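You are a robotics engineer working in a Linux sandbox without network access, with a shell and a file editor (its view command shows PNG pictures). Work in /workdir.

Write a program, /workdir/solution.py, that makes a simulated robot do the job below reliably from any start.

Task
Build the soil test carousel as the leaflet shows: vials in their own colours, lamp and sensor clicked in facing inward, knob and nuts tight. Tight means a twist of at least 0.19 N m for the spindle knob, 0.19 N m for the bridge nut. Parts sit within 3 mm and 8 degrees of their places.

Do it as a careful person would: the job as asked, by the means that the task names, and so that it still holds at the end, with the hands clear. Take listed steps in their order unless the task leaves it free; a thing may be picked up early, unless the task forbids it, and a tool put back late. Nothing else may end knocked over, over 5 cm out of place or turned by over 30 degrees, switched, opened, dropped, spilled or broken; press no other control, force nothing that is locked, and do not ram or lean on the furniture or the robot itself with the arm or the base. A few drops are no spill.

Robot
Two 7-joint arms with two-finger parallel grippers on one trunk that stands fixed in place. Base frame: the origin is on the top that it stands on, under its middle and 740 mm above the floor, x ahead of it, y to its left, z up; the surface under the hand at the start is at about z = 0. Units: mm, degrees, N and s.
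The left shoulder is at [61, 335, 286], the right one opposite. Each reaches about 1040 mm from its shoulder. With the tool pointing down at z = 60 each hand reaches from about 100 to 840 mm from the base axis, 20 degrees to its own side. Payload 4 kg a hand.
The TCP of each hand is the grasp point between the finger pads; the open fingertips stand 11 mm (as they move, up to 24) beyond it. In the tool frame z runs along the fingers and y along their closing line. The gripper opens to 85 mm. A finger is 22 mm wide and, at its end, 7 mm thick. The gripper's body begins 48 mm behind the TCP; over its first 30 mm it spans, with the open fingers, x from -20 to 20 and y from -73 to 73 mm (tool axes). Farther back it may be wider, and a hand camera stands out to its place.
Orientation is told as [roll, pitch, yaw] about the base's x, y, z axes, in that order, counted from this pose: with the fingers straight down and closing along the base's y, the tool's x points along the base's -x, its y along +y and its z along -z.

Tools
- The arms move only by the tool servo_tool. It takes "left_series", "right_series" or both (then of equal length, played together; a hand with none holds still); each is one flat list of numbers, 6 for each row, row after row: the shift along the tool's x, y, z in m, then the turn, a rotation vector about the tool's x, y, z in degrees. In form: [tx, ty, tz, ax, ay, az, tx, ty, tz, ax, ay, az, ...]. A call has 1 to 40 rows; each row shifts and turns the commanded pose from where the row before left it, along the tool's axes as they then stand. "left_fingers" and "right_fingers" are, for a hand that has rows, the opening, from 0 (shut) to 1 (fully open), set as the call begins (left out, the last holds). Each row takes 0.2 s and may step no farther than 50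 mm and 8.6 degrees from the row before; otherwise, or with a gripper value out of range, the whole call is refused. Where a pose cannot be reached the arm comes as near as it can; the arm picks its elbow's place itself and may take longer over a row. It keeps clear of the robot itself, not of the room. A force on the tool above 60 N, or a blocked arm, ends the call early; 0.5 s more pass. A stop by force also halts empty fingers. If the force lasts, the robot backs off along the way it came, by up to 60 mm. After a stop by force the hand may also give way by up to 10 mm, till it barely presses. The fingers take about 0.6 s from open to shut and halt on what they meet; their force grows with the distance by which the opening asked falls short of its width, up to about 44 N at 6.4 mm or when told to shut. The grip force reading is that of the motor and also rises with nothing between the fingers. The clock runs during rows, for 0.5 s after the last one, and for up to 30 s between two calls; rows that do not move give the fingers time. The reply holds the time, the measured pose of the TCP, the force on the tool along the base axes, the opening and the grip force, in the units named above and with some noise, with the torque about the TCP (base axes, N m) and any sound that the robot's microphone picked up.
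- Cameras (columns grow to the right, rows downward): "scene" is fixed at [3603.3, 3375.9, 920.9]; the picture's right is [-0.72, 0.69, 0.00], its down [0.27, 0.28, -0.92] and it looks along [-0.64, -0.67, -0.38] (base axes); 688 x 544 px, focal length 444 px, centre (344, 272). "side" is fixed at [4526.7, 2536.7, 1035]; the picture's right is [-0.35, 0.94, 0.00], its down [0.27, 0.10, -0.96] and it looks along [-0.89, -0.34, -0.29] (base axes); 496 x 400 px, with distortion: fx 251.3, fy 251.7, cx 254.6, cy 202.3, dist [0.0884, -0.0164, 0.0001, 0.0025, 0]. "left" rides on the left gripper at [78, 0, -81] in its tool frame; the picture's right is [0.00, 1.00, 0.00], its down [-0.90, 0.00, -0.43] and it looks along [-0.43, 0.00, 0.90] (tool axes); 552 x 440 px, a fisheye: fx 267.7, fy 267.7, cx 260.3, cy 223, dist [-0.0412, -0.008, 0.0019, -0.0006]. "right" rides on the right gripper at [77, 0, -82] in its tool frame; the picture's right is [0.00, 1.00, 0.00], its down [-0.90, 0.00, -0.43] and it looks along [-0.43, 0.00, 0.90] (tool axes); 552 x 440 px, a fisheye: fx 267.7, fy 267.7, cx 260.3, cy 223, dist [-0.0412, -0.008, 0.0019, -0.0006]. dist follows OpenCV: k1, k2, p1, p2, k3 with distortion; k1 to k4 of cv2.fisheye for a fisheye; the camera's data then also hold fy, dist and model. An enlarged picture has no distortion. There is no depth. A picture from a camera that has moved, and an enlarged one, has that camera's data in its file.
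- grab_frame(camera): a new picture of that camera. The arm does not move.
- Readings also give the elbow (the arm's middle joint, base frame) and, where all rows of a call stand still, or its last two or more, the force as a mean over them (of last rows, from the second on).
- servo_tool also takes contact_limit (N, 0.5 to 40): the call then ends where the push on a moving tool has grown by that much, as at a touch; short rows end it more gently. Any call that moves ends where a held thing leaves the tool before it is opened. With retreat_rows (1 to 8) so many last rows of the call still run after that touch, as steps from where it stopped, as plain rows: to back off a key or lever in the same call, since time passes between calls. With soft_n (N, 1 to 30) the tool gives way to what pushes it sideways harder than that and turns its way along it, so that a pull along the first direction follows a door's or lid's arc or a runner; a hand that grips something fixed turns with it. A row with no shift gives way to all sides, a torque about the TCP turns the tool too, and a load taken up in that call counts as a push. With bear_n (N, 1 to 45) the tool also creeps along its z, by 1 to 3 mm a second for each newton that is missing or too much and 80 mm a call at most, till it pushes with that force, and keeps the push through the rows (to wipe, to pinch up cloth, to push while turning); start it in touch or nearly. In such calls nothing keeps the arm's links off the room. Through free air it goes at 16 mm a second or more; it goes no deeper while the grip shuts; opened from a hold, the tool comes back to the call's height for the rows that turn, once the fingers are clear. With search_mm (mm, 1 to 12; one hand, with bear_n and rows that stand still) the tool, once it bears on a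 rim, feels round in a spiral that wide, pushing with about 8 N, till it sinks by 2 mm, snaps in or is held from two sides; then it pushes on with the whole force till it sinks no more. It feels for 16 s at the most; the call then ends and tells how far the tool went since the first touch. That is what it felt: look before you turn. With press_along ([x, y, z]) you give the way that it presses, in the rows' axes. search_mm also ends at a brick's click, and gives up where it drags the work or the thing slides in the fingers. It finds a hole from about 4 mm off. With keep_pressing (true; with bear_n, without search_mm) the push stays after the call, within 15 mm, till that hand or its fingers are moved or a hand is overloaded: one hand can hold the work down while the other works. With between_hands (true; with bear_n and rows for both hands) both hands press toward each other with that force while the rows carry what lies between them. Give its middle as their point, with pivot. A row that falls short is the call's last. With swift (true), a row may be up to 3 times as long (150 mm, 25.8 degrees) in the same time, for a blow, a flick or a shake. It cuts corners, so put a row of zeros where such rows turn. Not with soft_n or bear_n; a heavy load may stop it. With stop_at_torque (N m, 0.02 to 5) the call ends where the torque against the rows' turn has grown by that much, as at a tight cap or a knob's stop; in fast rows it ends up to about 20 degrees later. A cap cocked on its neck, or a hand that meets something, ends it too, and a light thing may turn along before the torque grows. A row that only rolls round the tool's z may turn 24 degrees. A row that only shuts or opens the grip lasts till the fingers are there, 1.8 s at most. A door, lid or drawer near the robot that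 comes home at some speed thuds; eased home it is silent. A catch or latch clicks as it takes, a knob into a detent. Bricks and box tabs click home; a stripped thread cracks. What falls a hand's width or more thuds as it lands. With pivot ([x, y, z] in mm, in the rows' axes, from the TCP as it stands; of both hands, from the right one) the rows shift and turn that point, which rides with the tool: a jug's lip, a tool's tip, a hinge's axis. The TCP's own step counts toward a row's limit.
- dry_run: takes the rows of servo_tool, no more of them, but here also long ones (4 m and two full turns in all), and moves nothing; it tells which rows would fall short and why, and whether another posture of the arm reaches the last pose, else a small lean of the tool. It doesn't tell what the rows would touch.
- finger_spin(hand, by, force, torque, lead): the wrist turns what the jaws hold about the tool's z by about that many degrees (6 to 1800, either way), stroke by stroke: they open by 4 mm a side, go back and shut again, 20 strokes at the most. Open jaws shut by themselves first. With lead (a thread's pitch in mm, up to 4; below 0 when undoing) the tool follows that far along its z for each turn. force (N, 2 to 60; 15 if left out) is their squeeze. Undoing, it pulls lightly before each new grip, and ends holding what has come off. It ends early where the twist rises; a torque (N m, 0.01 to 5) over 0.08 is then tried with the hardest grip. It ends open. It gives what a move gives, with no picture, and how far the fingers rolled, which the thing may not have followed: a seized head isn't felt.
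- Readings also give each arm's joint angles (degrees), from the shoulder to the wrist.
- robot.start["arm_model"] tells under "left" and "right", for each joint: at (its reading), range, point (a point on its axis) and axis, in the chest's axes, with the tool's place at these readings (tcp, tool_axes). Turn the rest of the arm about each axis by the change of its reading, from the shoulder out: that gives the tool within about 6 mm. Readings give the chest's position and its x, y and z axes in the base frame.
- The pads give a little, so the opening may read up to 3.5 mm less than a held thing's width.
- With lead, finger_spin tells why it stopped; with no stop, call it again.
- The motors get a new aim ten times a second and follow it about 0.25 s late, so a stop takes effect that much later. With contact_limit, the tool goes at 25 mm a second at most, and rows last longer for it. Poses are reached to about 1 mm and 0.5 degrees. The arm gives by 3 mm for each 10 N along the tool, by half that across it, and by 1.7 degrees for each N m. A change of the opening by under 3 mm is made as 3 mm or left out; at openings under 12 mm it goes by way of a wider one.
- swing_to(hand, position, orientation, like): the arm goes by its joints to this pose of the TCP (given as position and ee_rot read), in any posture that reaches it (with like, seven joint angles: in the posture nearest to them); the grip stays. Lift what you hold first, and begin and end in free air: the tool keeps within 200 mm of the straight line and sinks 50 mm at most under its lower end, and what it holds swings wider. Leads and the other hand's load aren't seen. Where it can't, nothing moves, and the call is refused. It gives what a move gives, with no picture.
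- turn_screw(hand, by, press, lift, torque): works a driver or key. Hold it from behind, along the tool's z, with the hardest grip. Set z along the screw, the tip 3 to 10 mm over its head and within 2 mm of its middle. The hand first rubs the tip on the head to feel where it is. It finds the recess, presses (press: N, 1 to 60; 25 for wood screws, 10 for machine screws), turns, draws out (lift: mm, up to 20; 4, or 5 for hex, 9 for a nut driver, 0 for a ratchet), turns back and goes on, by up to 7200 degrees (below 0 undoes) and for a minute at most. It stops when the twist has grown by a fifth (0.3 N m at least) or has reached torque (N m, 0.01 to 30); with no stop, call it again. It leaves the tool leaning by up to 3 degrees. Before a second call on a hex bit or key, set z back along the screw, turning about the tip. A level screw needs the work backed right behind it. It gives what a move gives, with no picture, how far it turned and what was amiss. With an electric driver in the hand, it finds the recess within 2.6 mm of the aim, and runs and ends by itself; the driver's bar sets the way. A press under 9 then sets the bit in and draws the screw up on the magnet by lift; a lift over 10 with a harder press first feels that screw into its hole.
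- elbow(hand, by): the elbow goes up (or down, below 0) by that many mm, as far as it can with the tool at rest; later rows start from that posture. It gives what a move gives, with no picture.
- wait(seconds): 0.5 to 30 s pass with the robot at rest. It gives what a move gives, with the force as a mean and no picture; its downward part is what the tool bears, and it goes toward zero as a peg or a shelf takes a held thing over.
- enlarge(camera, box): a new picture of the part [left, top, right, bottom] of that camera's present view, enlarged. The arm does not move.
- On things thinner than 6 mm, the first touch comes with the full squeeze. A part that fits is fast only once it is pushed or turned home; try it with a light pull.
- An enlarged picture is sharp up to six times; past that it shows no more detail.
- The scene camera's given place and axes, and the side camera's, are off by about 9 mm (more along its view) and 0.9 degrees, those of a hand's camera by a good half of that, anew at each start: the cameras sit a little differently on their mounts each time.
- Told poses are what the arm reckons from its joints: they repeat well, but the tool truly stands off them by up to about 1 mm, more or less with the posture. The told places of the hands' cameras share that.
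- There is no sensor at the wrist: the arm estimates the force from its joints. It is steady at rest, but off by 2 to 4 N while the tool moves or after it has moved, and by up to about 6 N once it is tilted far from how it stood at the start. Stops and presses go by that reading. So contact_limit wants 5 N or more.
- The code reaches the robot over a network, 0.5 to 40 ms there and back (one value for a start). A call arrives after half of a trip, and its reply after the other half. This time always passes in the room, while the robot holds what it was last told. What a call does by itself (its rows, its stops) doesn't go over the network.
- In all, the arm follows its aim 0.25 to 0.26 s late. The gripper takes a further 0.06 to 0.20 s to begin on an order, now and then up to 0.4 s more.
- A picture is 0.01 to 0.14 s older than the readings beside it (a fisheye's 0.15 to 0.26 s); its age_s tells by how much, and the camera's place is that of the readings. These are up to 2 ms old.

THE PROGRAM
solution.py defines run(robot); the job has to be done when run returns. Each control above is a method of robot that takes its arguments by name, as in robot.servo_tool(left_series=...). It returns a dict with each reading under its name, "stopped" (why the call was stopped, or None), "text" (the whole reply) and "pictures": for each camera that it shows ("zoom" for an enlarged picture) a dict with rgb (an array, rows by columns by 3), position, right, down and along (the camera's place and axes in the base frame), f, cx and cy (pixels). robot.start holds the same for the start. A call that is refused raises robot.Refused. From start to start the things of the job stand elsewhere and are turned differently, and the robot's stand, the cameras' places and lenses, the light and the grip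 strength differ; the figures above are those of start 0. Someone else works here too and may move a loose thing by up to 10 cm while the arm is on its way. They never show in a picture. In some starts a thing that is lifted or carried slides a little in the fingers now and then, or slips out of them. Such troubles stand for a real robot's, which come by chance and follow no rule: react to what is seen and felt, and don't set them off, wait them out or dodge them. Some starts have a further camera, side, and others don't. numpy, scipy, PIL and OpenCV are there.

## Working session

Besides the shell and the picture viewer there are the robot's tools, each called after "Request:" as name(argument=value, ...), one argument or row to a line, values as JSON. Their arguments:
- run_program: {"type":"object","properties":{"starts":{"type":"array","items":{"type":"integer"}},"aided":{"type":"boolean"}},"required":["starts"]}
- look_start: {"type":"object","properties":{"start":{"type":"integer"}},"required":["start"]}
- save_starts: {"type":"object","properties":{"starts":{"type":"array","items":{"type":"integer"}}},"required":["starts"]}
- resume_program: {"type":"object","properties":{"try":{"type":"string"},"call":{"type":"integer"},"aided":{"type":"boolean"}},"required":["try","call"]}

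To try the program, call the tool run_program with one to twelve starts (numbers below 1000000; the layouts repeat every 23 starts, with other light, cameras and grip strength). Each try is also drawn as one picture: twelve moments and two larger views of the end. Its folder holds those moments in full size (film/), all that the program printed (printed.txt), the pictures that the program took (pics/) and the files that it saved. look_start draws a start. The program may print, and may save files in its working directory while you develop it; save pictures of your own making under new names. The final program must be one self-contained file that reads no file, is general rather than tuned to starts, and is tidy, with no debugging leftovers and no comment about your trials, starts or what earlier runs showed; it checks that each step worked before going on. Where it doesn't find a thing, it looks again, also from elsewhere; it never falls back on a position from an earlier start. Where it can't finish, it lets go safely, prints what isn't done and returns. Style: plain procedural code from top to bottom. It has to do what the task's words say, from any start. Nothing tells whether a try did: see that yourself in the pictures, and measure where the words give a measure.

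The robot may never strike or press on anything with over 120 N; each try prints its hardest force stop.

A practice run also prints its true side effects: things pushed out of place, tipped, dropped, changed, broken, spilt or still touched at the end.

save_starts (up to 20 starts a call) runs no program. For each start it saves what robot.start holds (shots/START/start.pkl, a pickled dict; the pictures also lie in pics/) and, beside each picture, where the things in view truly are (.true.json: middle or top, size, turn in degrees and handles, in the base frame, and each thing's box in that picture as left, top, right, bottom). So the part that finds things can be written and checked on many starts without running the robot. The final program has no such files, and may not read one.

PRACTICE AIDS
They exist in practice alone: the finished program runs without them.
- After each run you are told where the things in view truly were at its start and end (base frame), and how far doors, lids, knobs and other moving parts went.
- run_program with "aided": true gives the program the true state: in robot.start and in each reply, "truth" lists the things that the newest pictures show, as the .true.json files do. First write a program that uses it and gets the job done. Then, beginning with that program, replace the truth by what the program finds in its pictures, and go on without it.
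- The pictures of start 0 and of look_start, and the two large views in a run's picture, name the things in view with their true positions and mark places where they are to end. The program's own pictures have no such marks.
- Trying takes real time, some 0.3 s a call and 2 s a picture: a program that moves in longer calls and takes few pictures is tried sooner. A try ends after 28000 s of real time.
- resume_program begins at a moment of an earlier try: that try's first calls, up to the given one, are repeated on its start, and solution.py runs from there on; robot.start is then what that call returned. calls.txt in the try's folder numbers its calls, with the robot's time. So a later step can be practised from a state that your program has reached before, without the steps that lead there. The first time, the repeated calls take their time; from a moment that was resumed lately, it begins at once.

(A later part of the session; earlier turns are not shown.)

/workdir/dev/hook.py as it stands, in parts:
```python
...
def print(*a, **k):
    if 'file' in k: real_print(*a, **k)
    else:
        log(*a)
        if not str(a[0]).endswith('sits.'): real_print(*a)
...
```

View /workdir/pics/sheet_478.png

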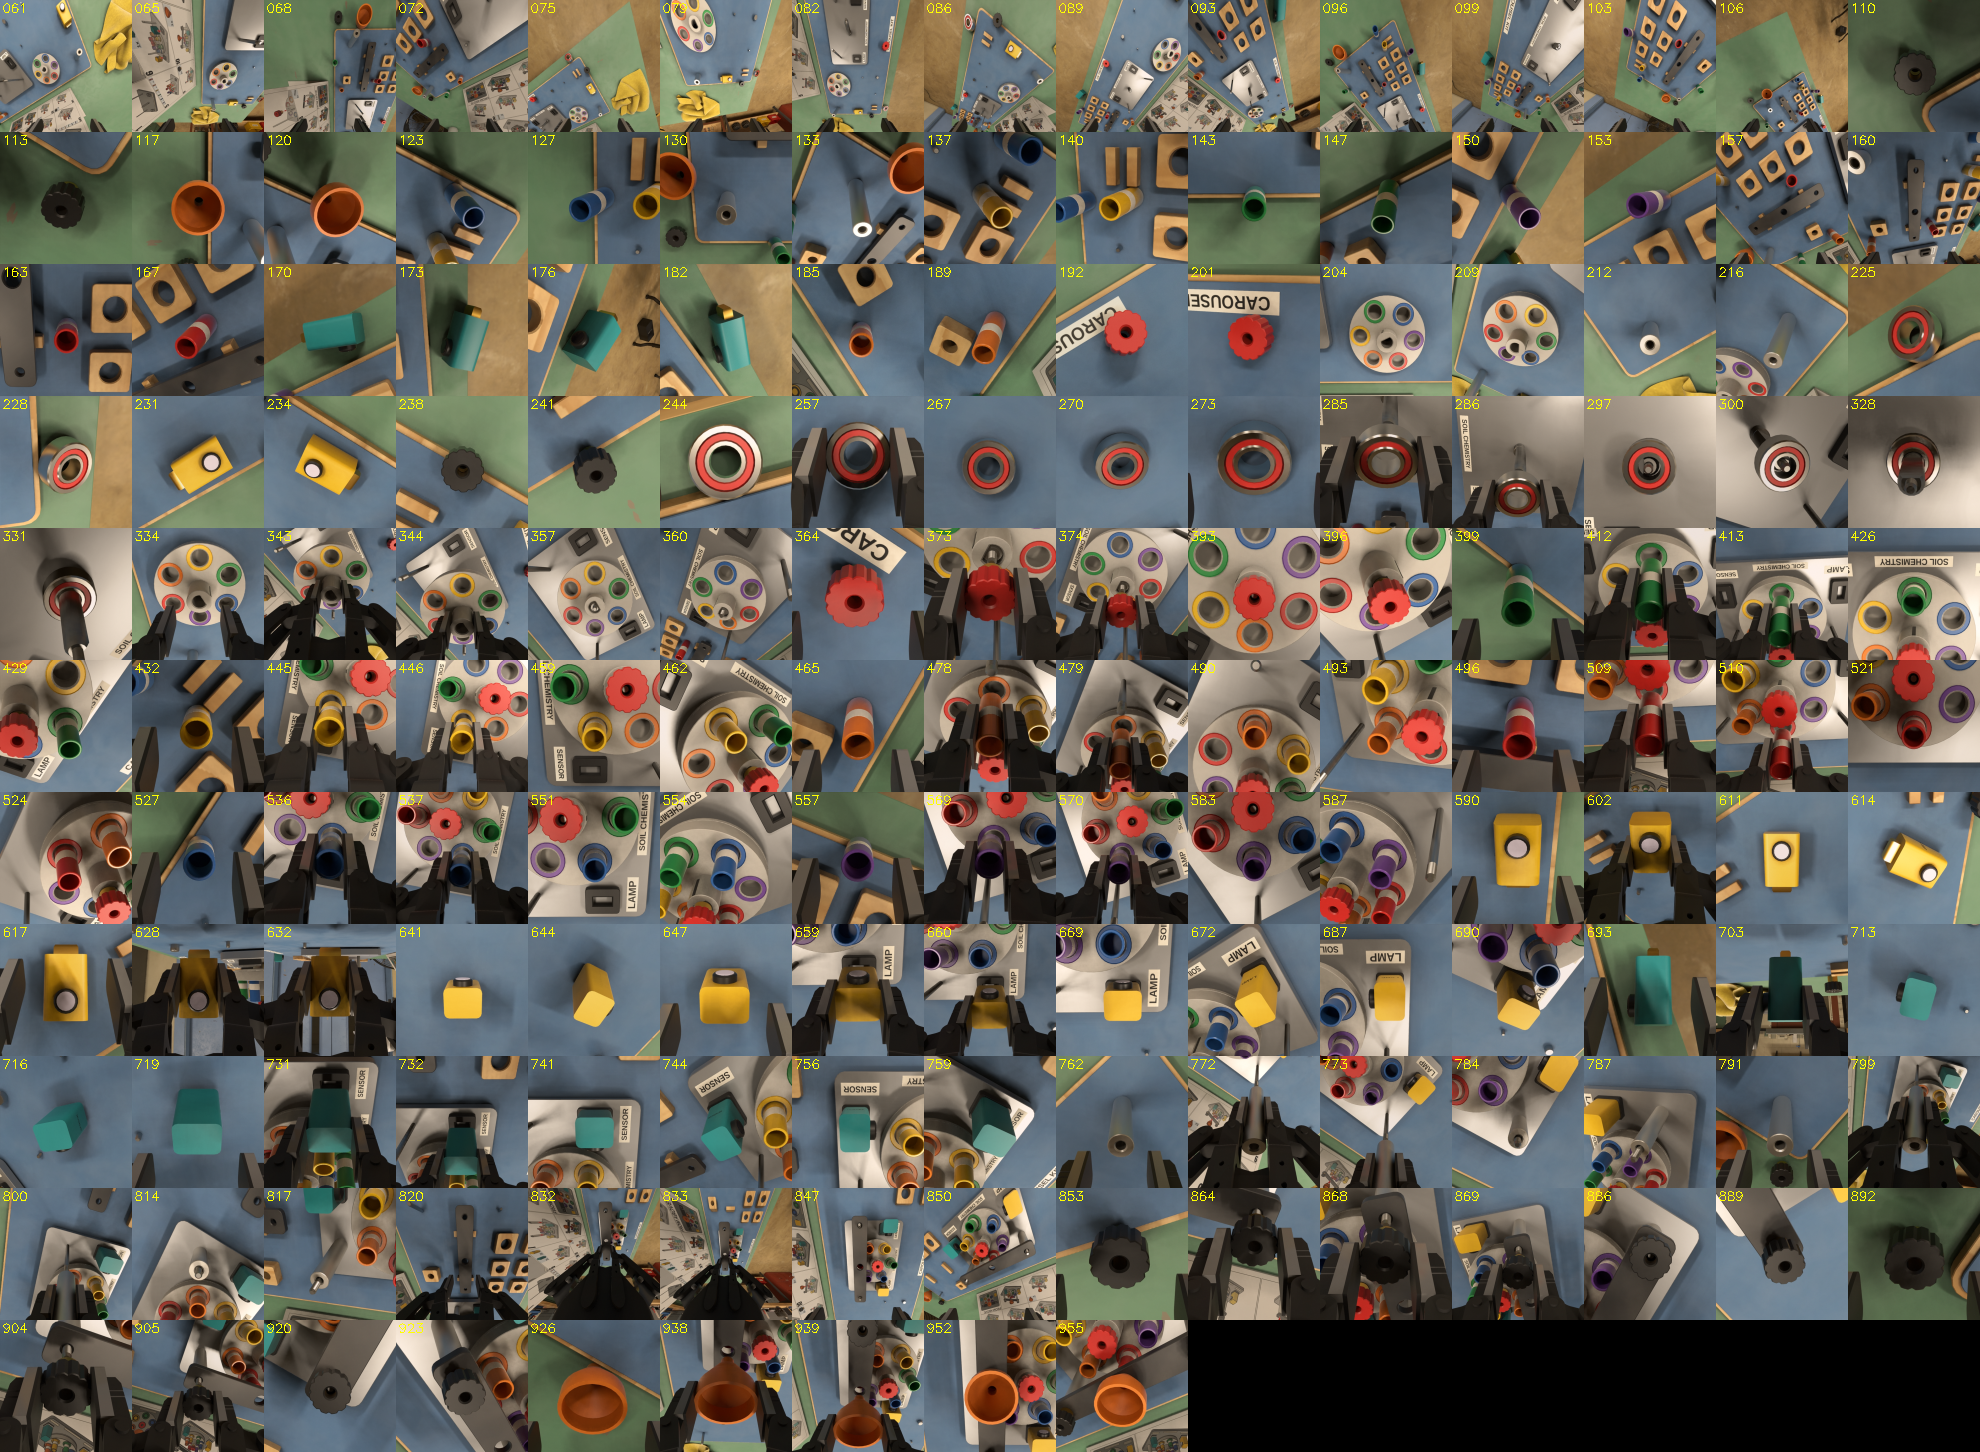

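View /workdir/pics/sheet_234.png

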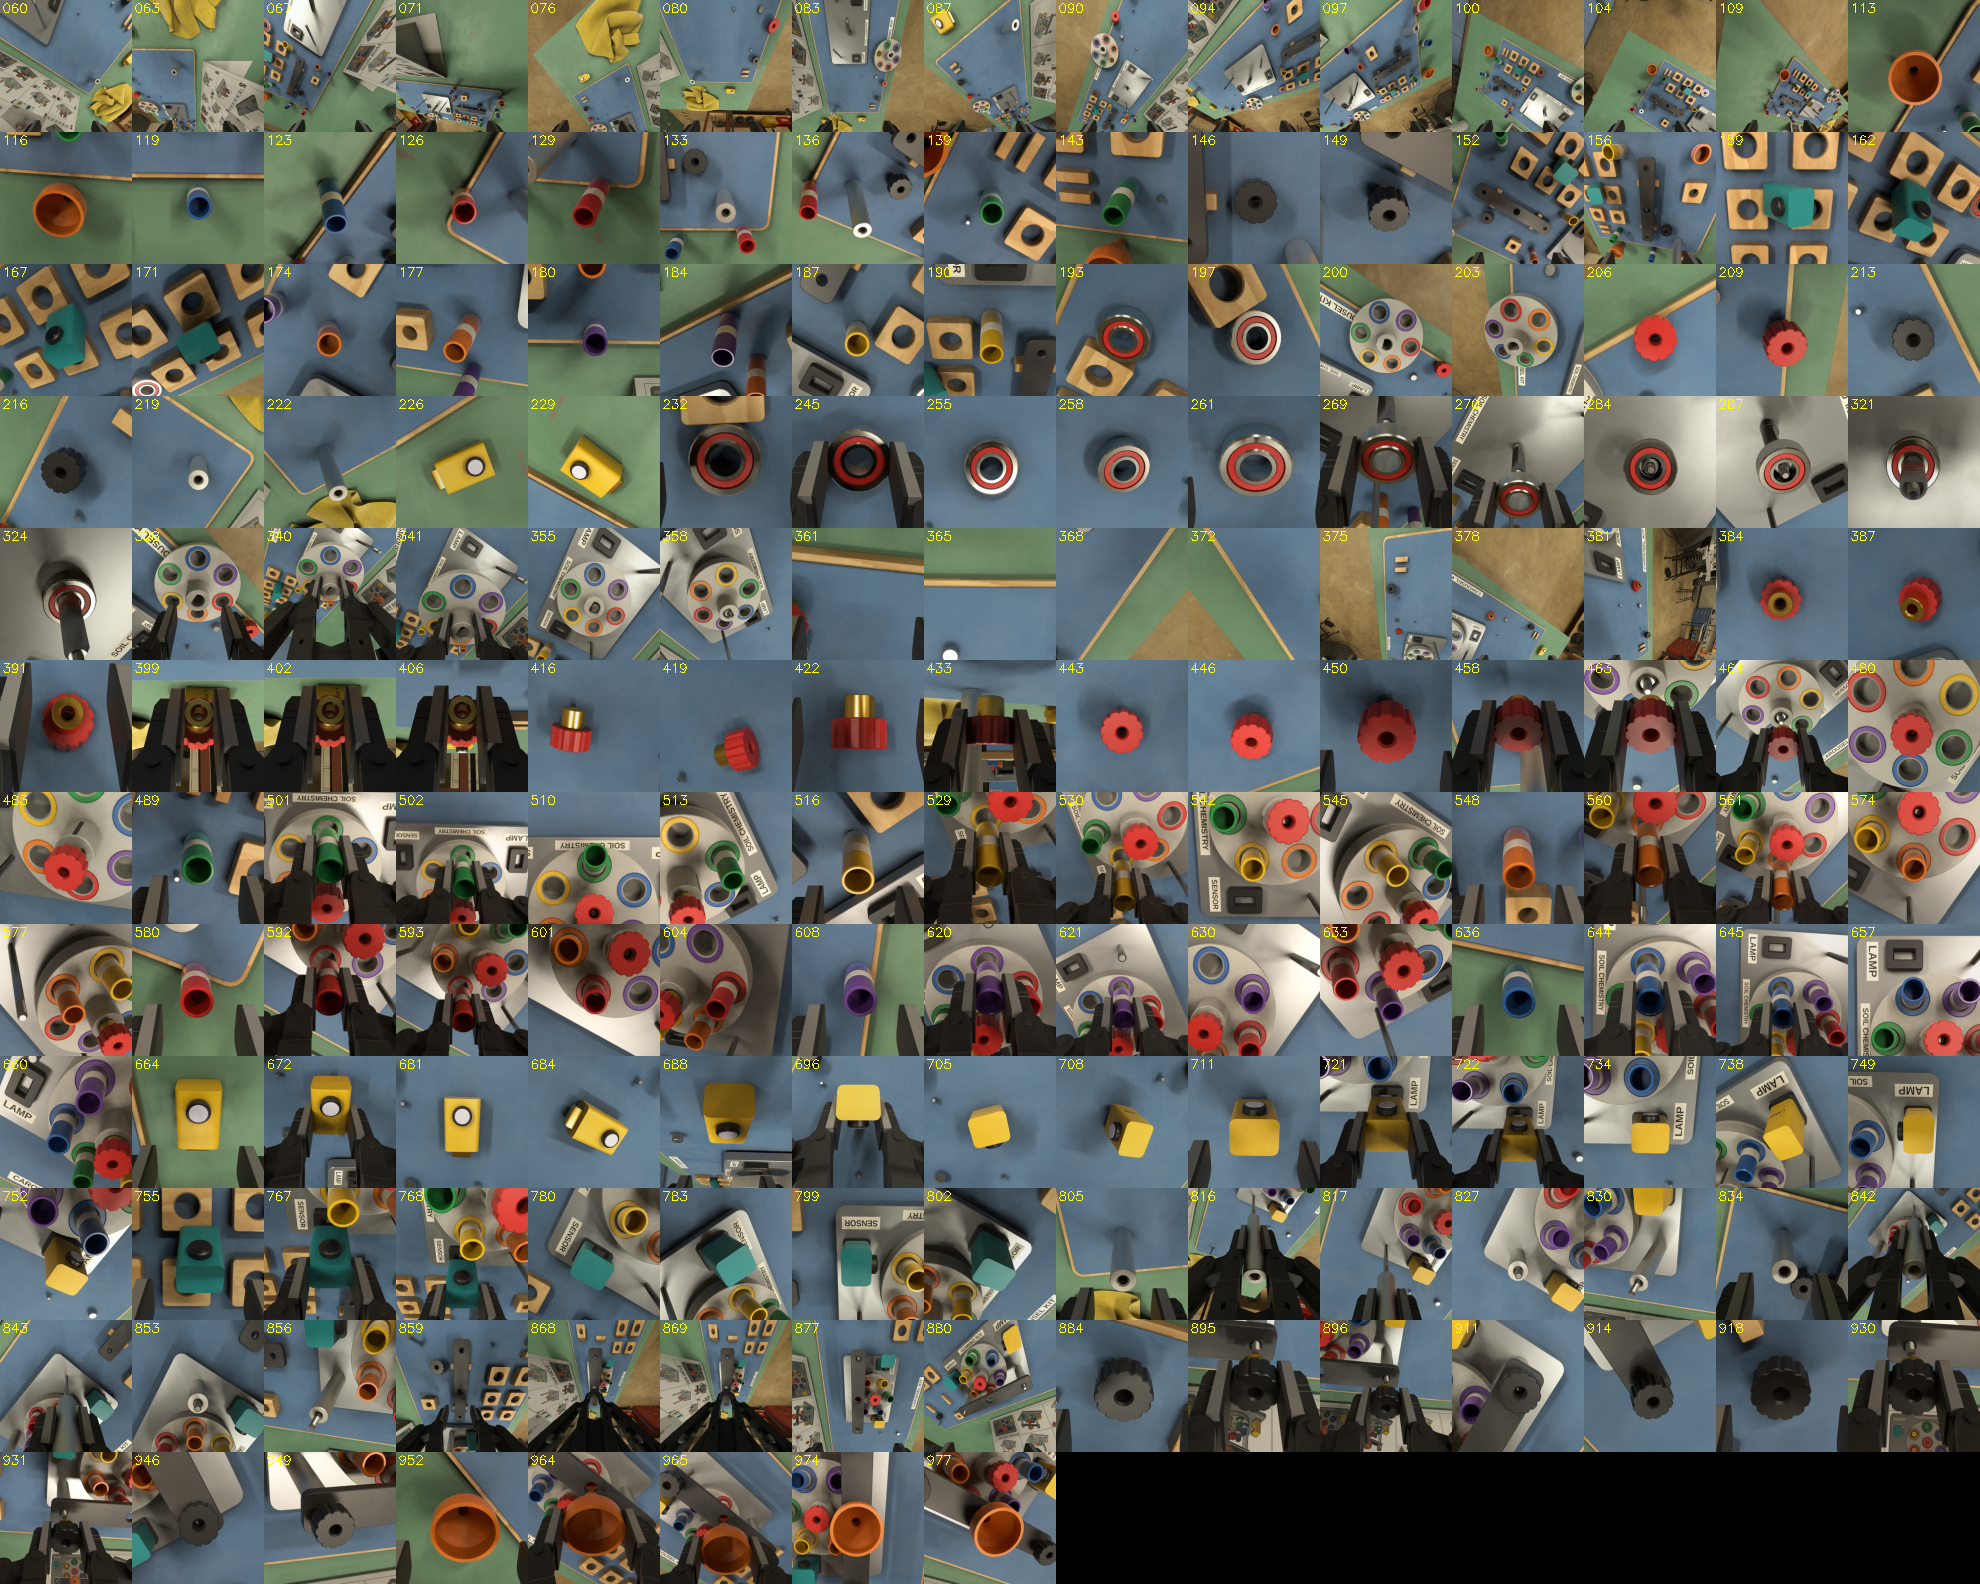

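View /workdir/pics/sheet_235.png

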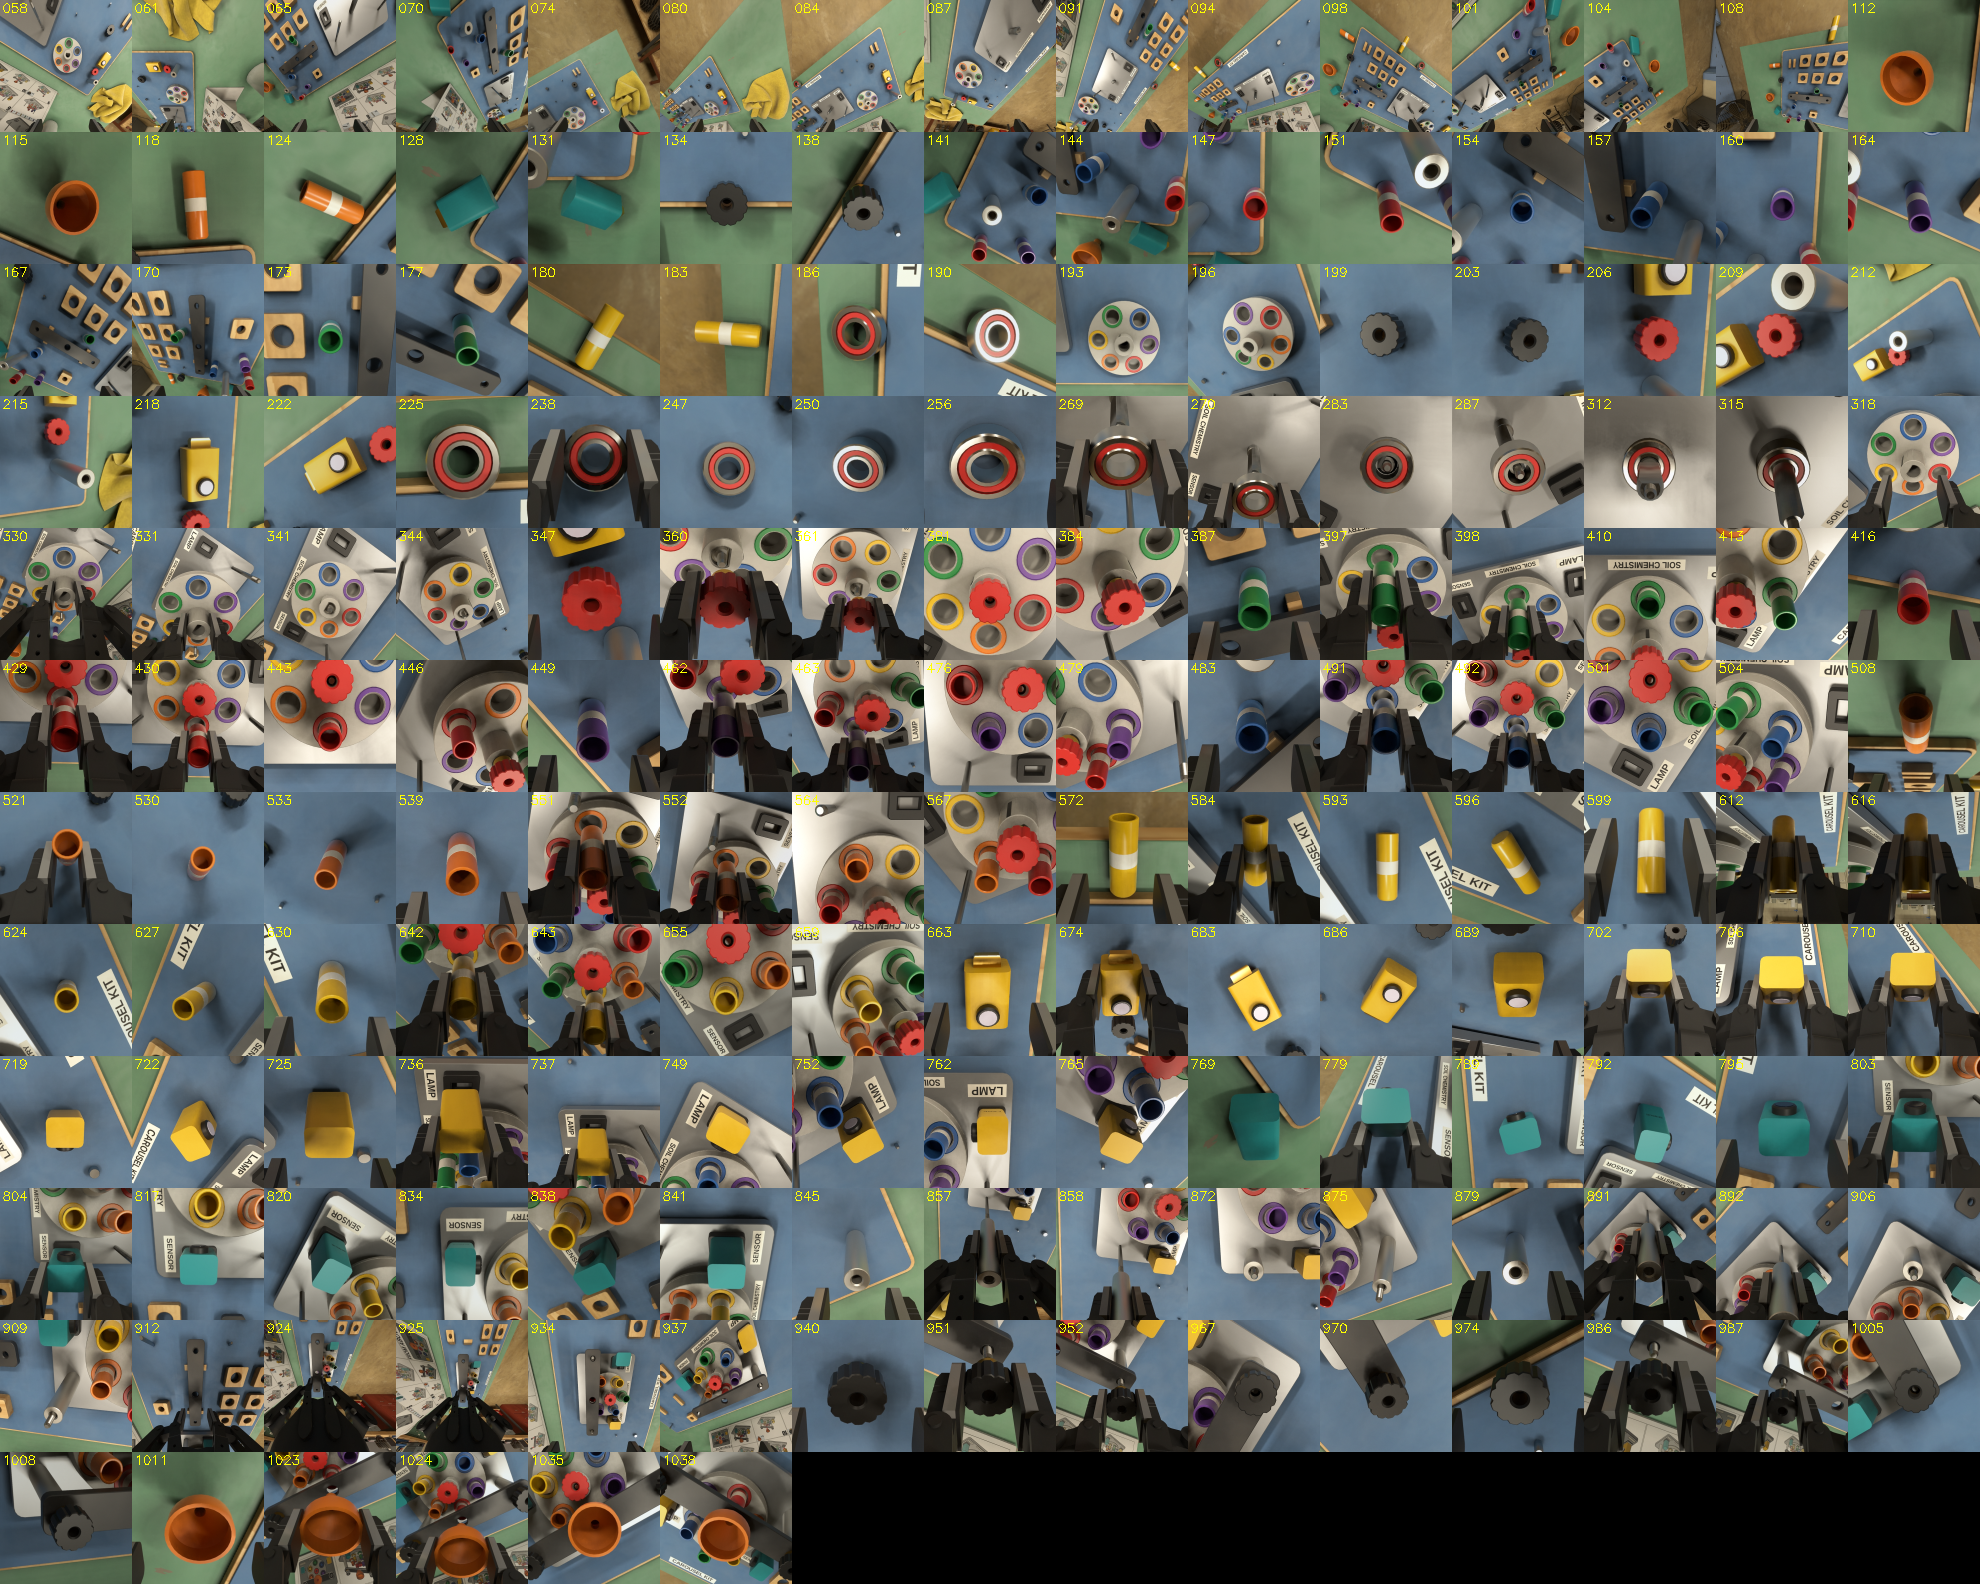

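View /workdir/pics/sheet_237.png

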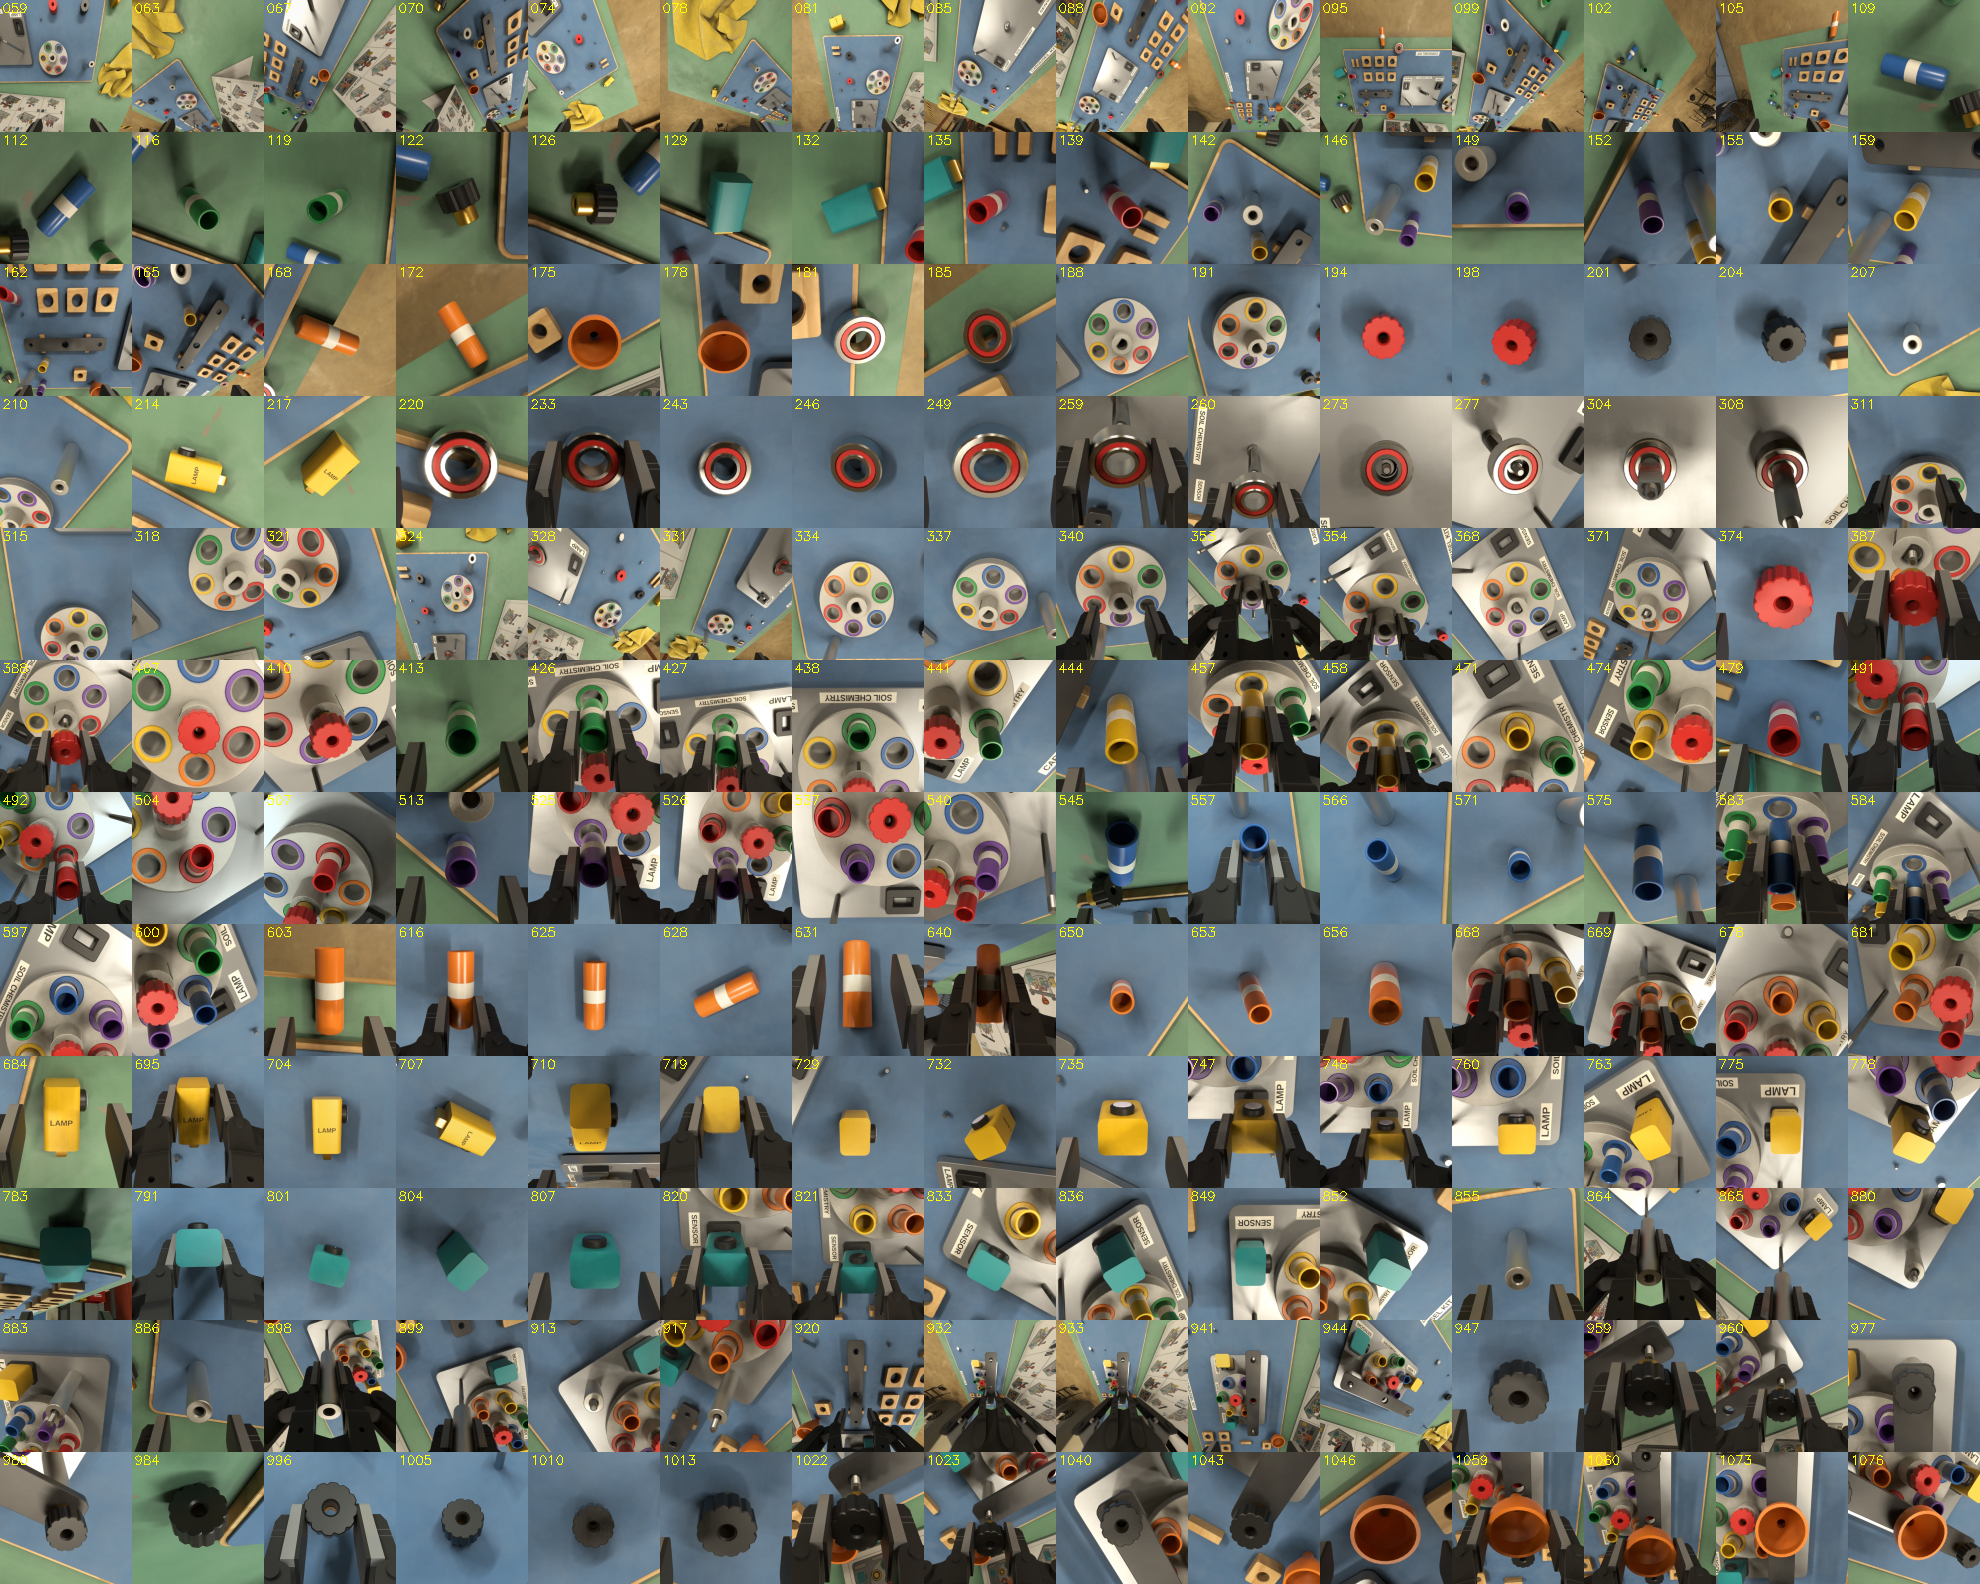

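View /workdir/pics/sheet_238.png

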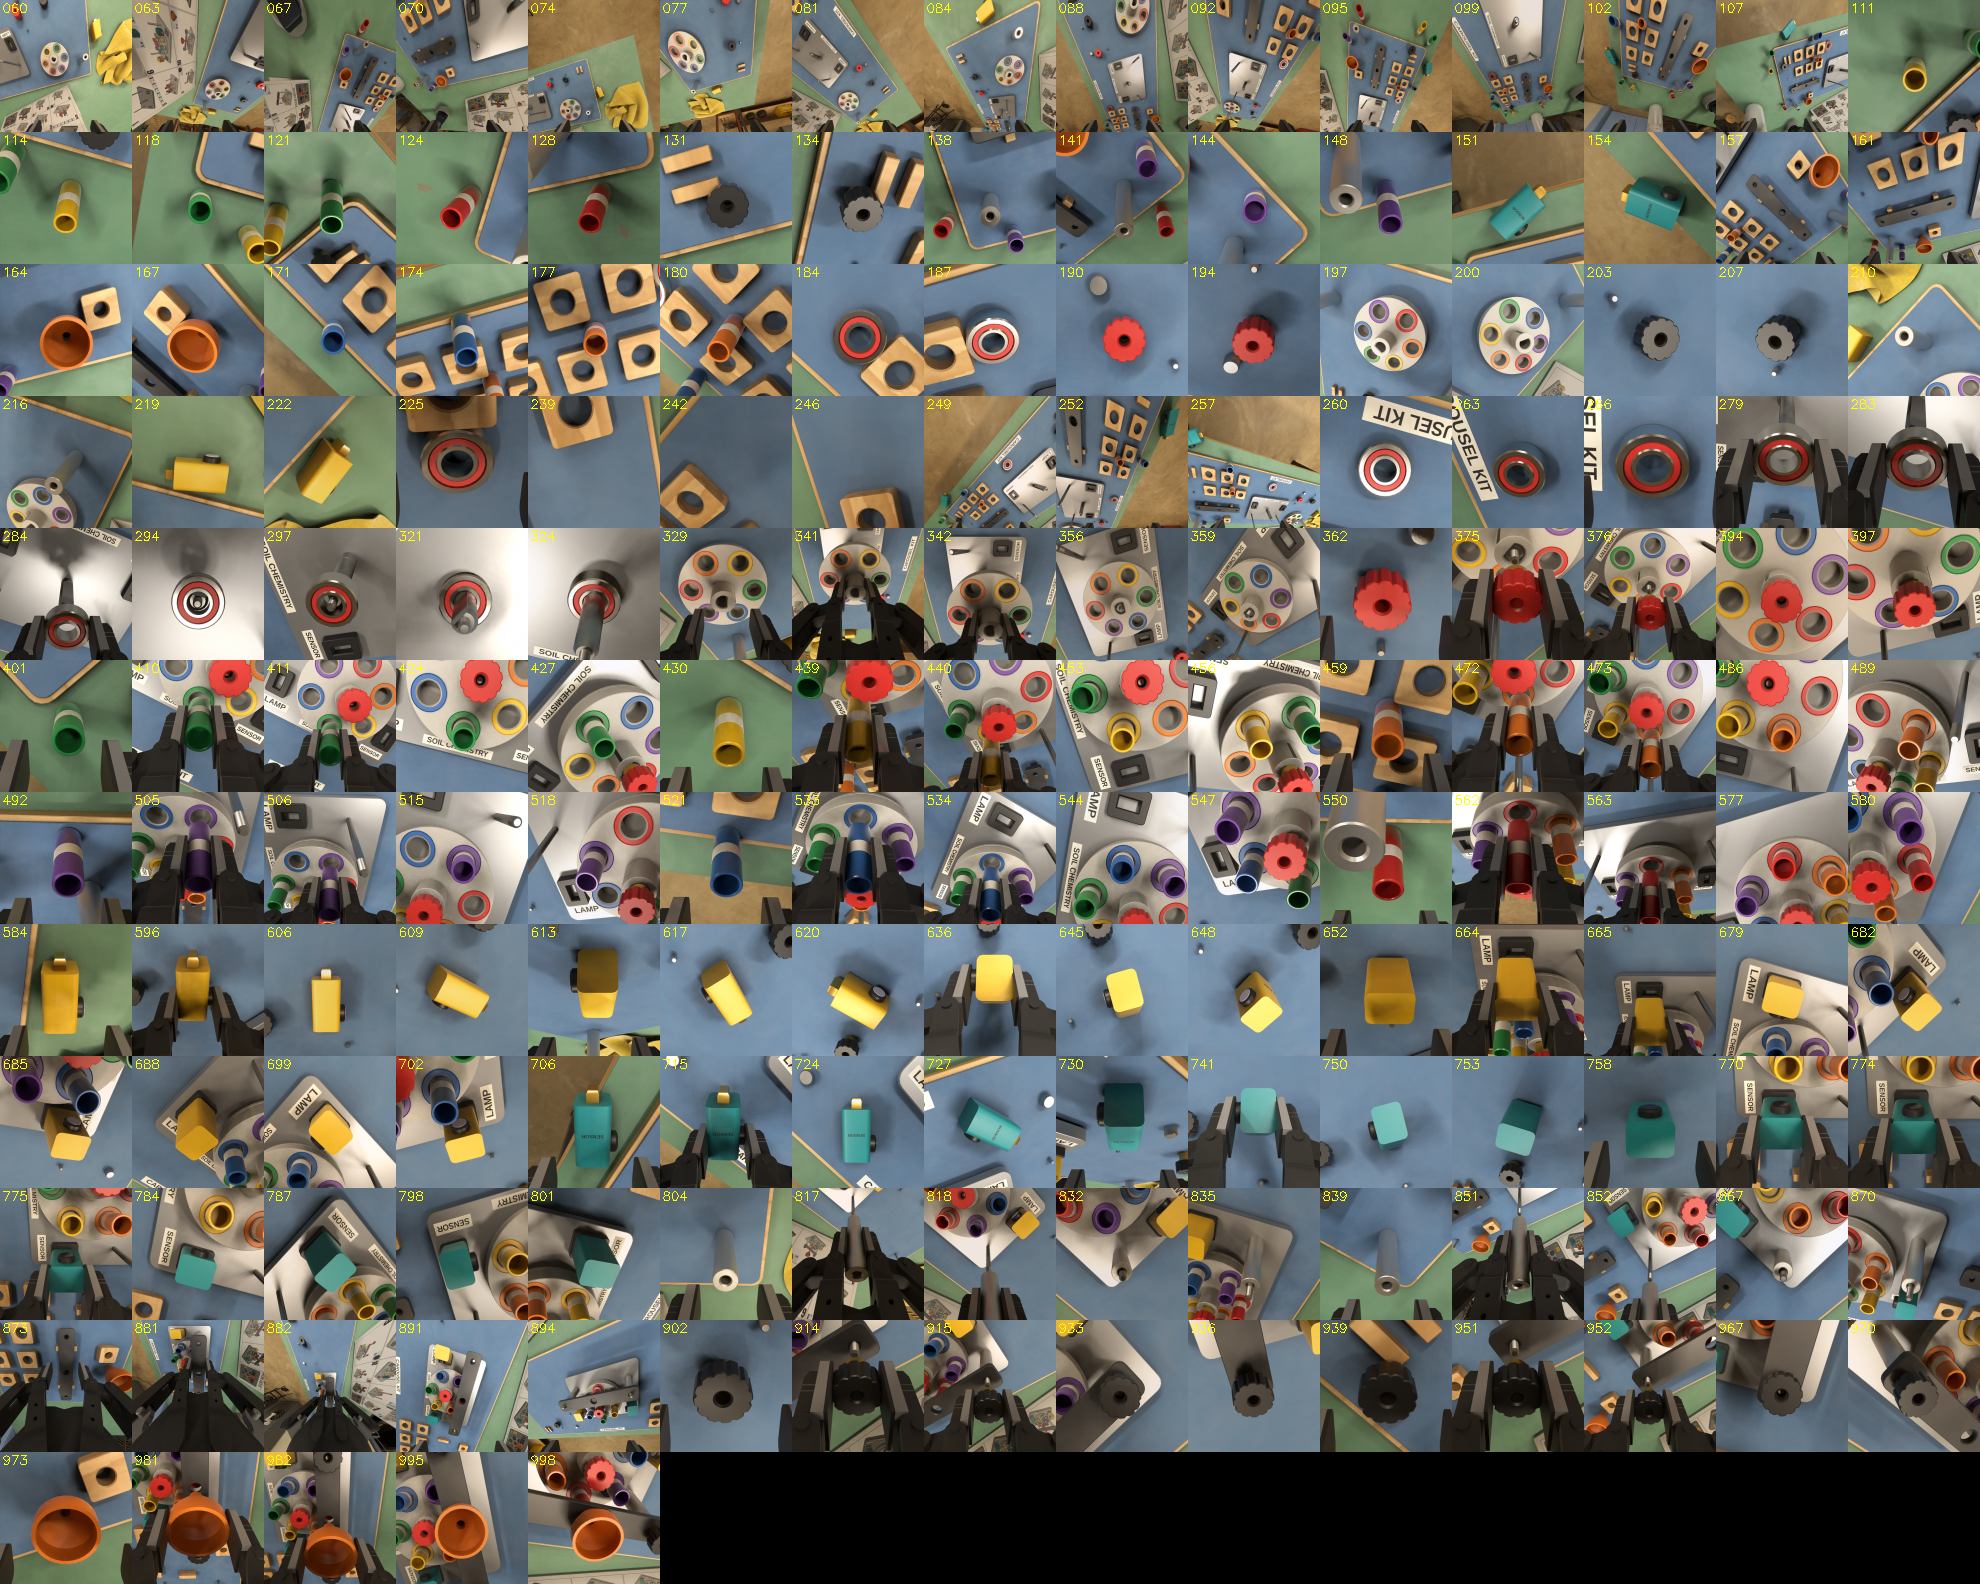

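View /workdir/pics/sheet_241.png

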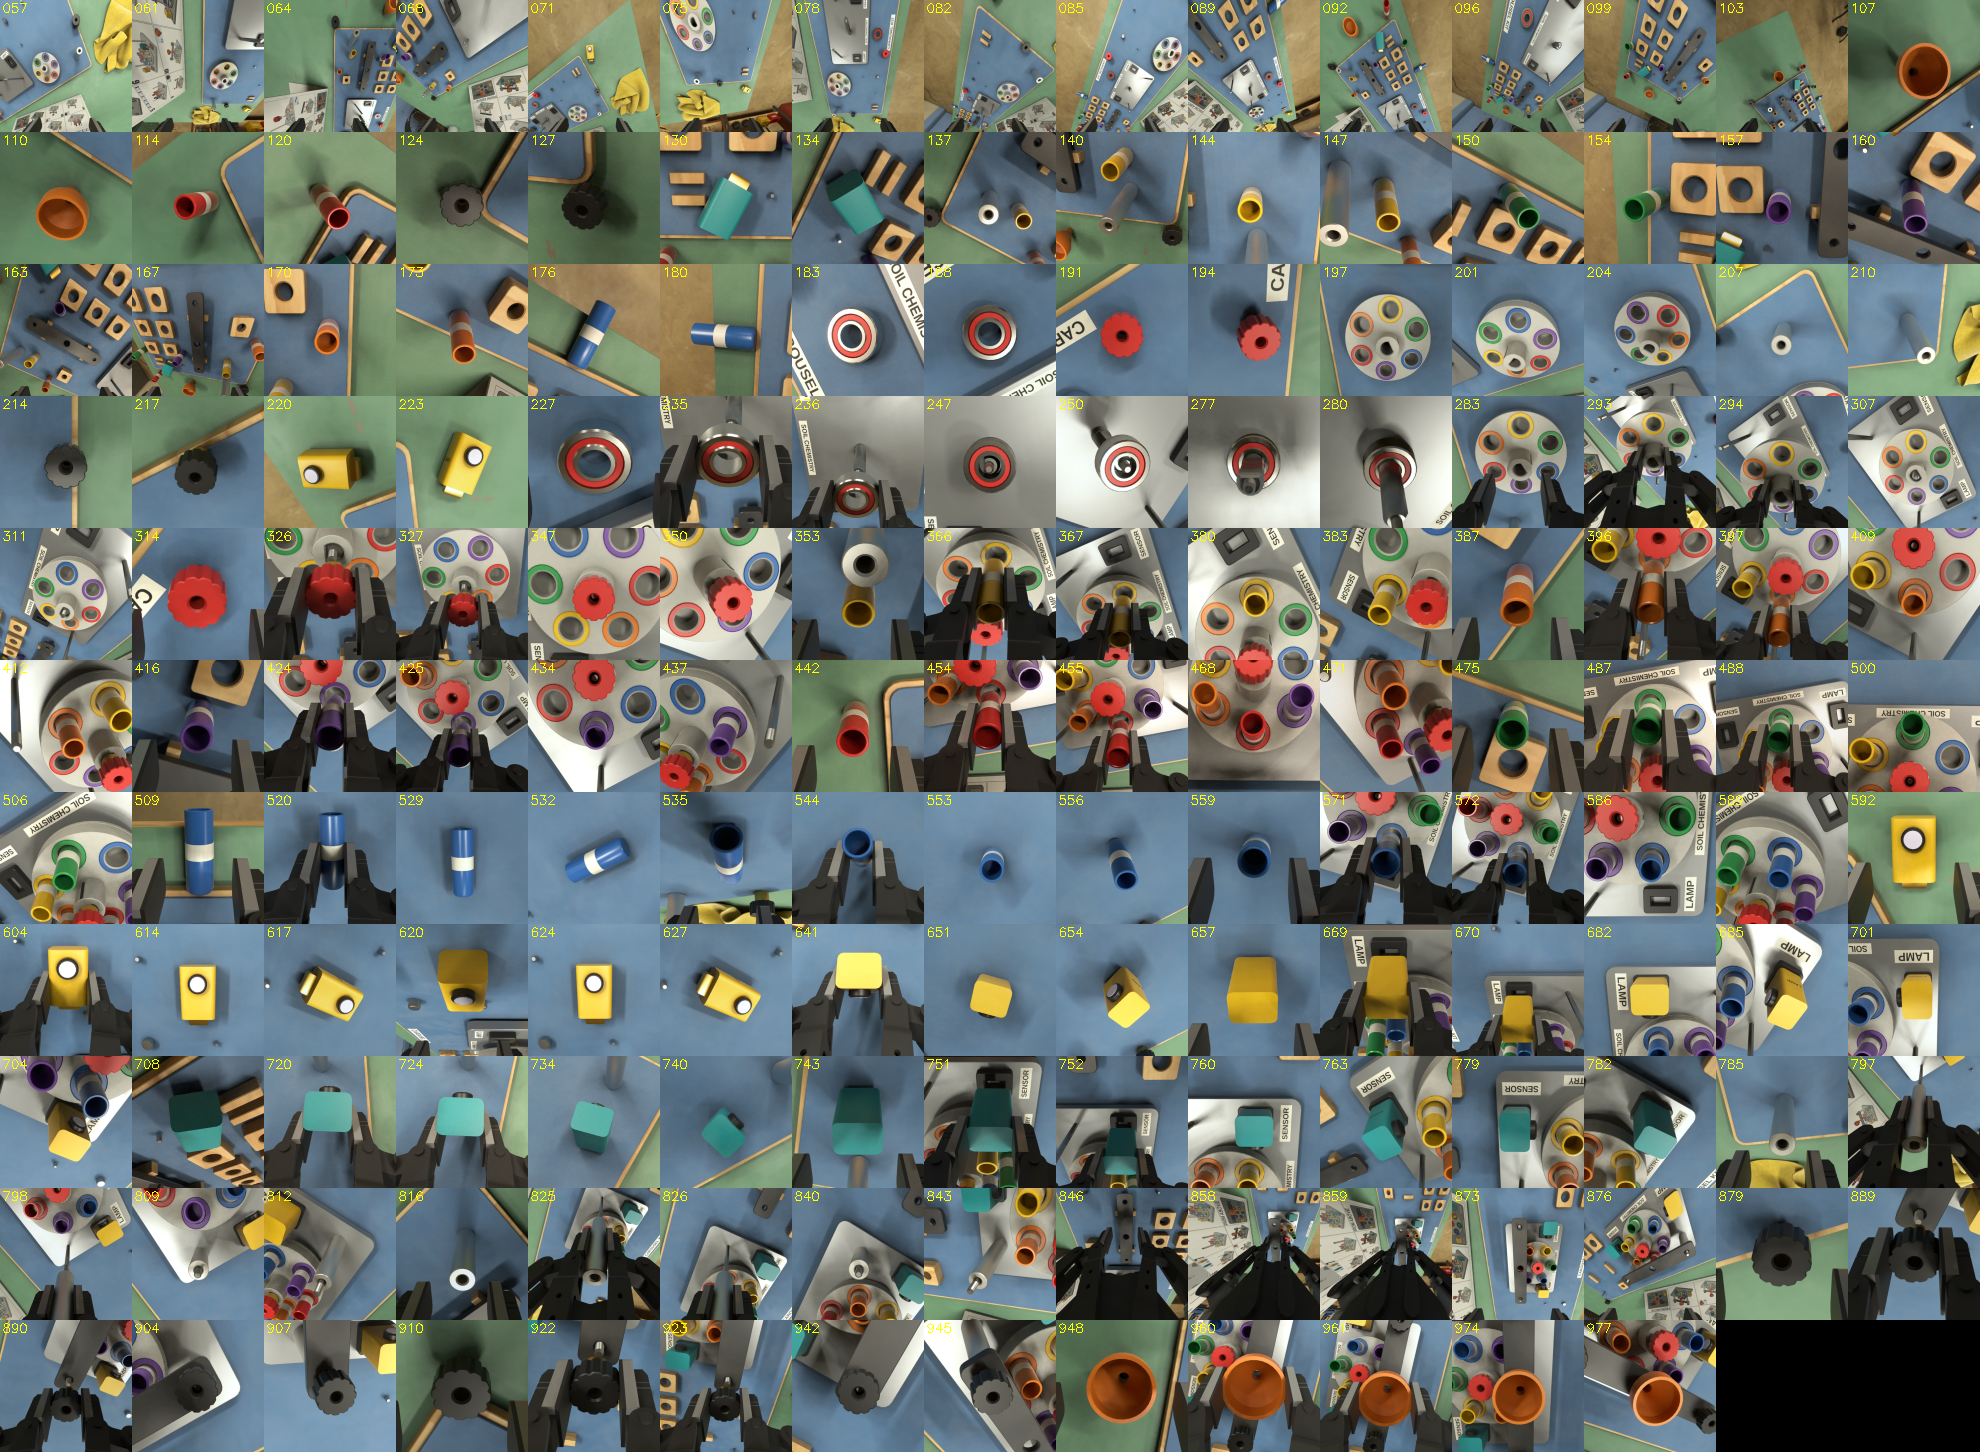

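```bash
cd /workdir; sed -n '/^def tighten/,/^def /p' solution.py; grep -n "TWIST\|TIGHT" solution.py; grep -nE "open\(|pickle|truth|imwrite|np\.load" solution.py; python -c "import ast;ast.parse(open('solution.py').read());print('parses')"; md5sum solution.py runs/028_start478/solution.py
```

```text
def tighten(hand, name):
    """Screws down what is between the fingers, until it twice in a row takes the whole twist."""
    firm = 0
    for _ in range(8):
        state['reply'] = state['robot'].finger_spin(hand=hand, by=1800, force=15, torque=TIGHT, lead=1.0)
        state[hand]['aim'] = told(hand)
        firm = firm + 1 if 'torque asked' in (state['reply']['stopped'] or '') else 0
        if firm == 2:
            fastened.add(name)
            return


def deliver(move):
1632:TIGHT = 0.3      # N m
1683:        state['reply'] = state['robot'].finger_spin(hand=hand, by=1800, force=15, torque=TIGHT, lead=1.0)
parses
795270711fc2a7641cce5922019b0779  solution.py
795270711fc2a7641cce5922019b0779  runs/028_start478/solution.py
```

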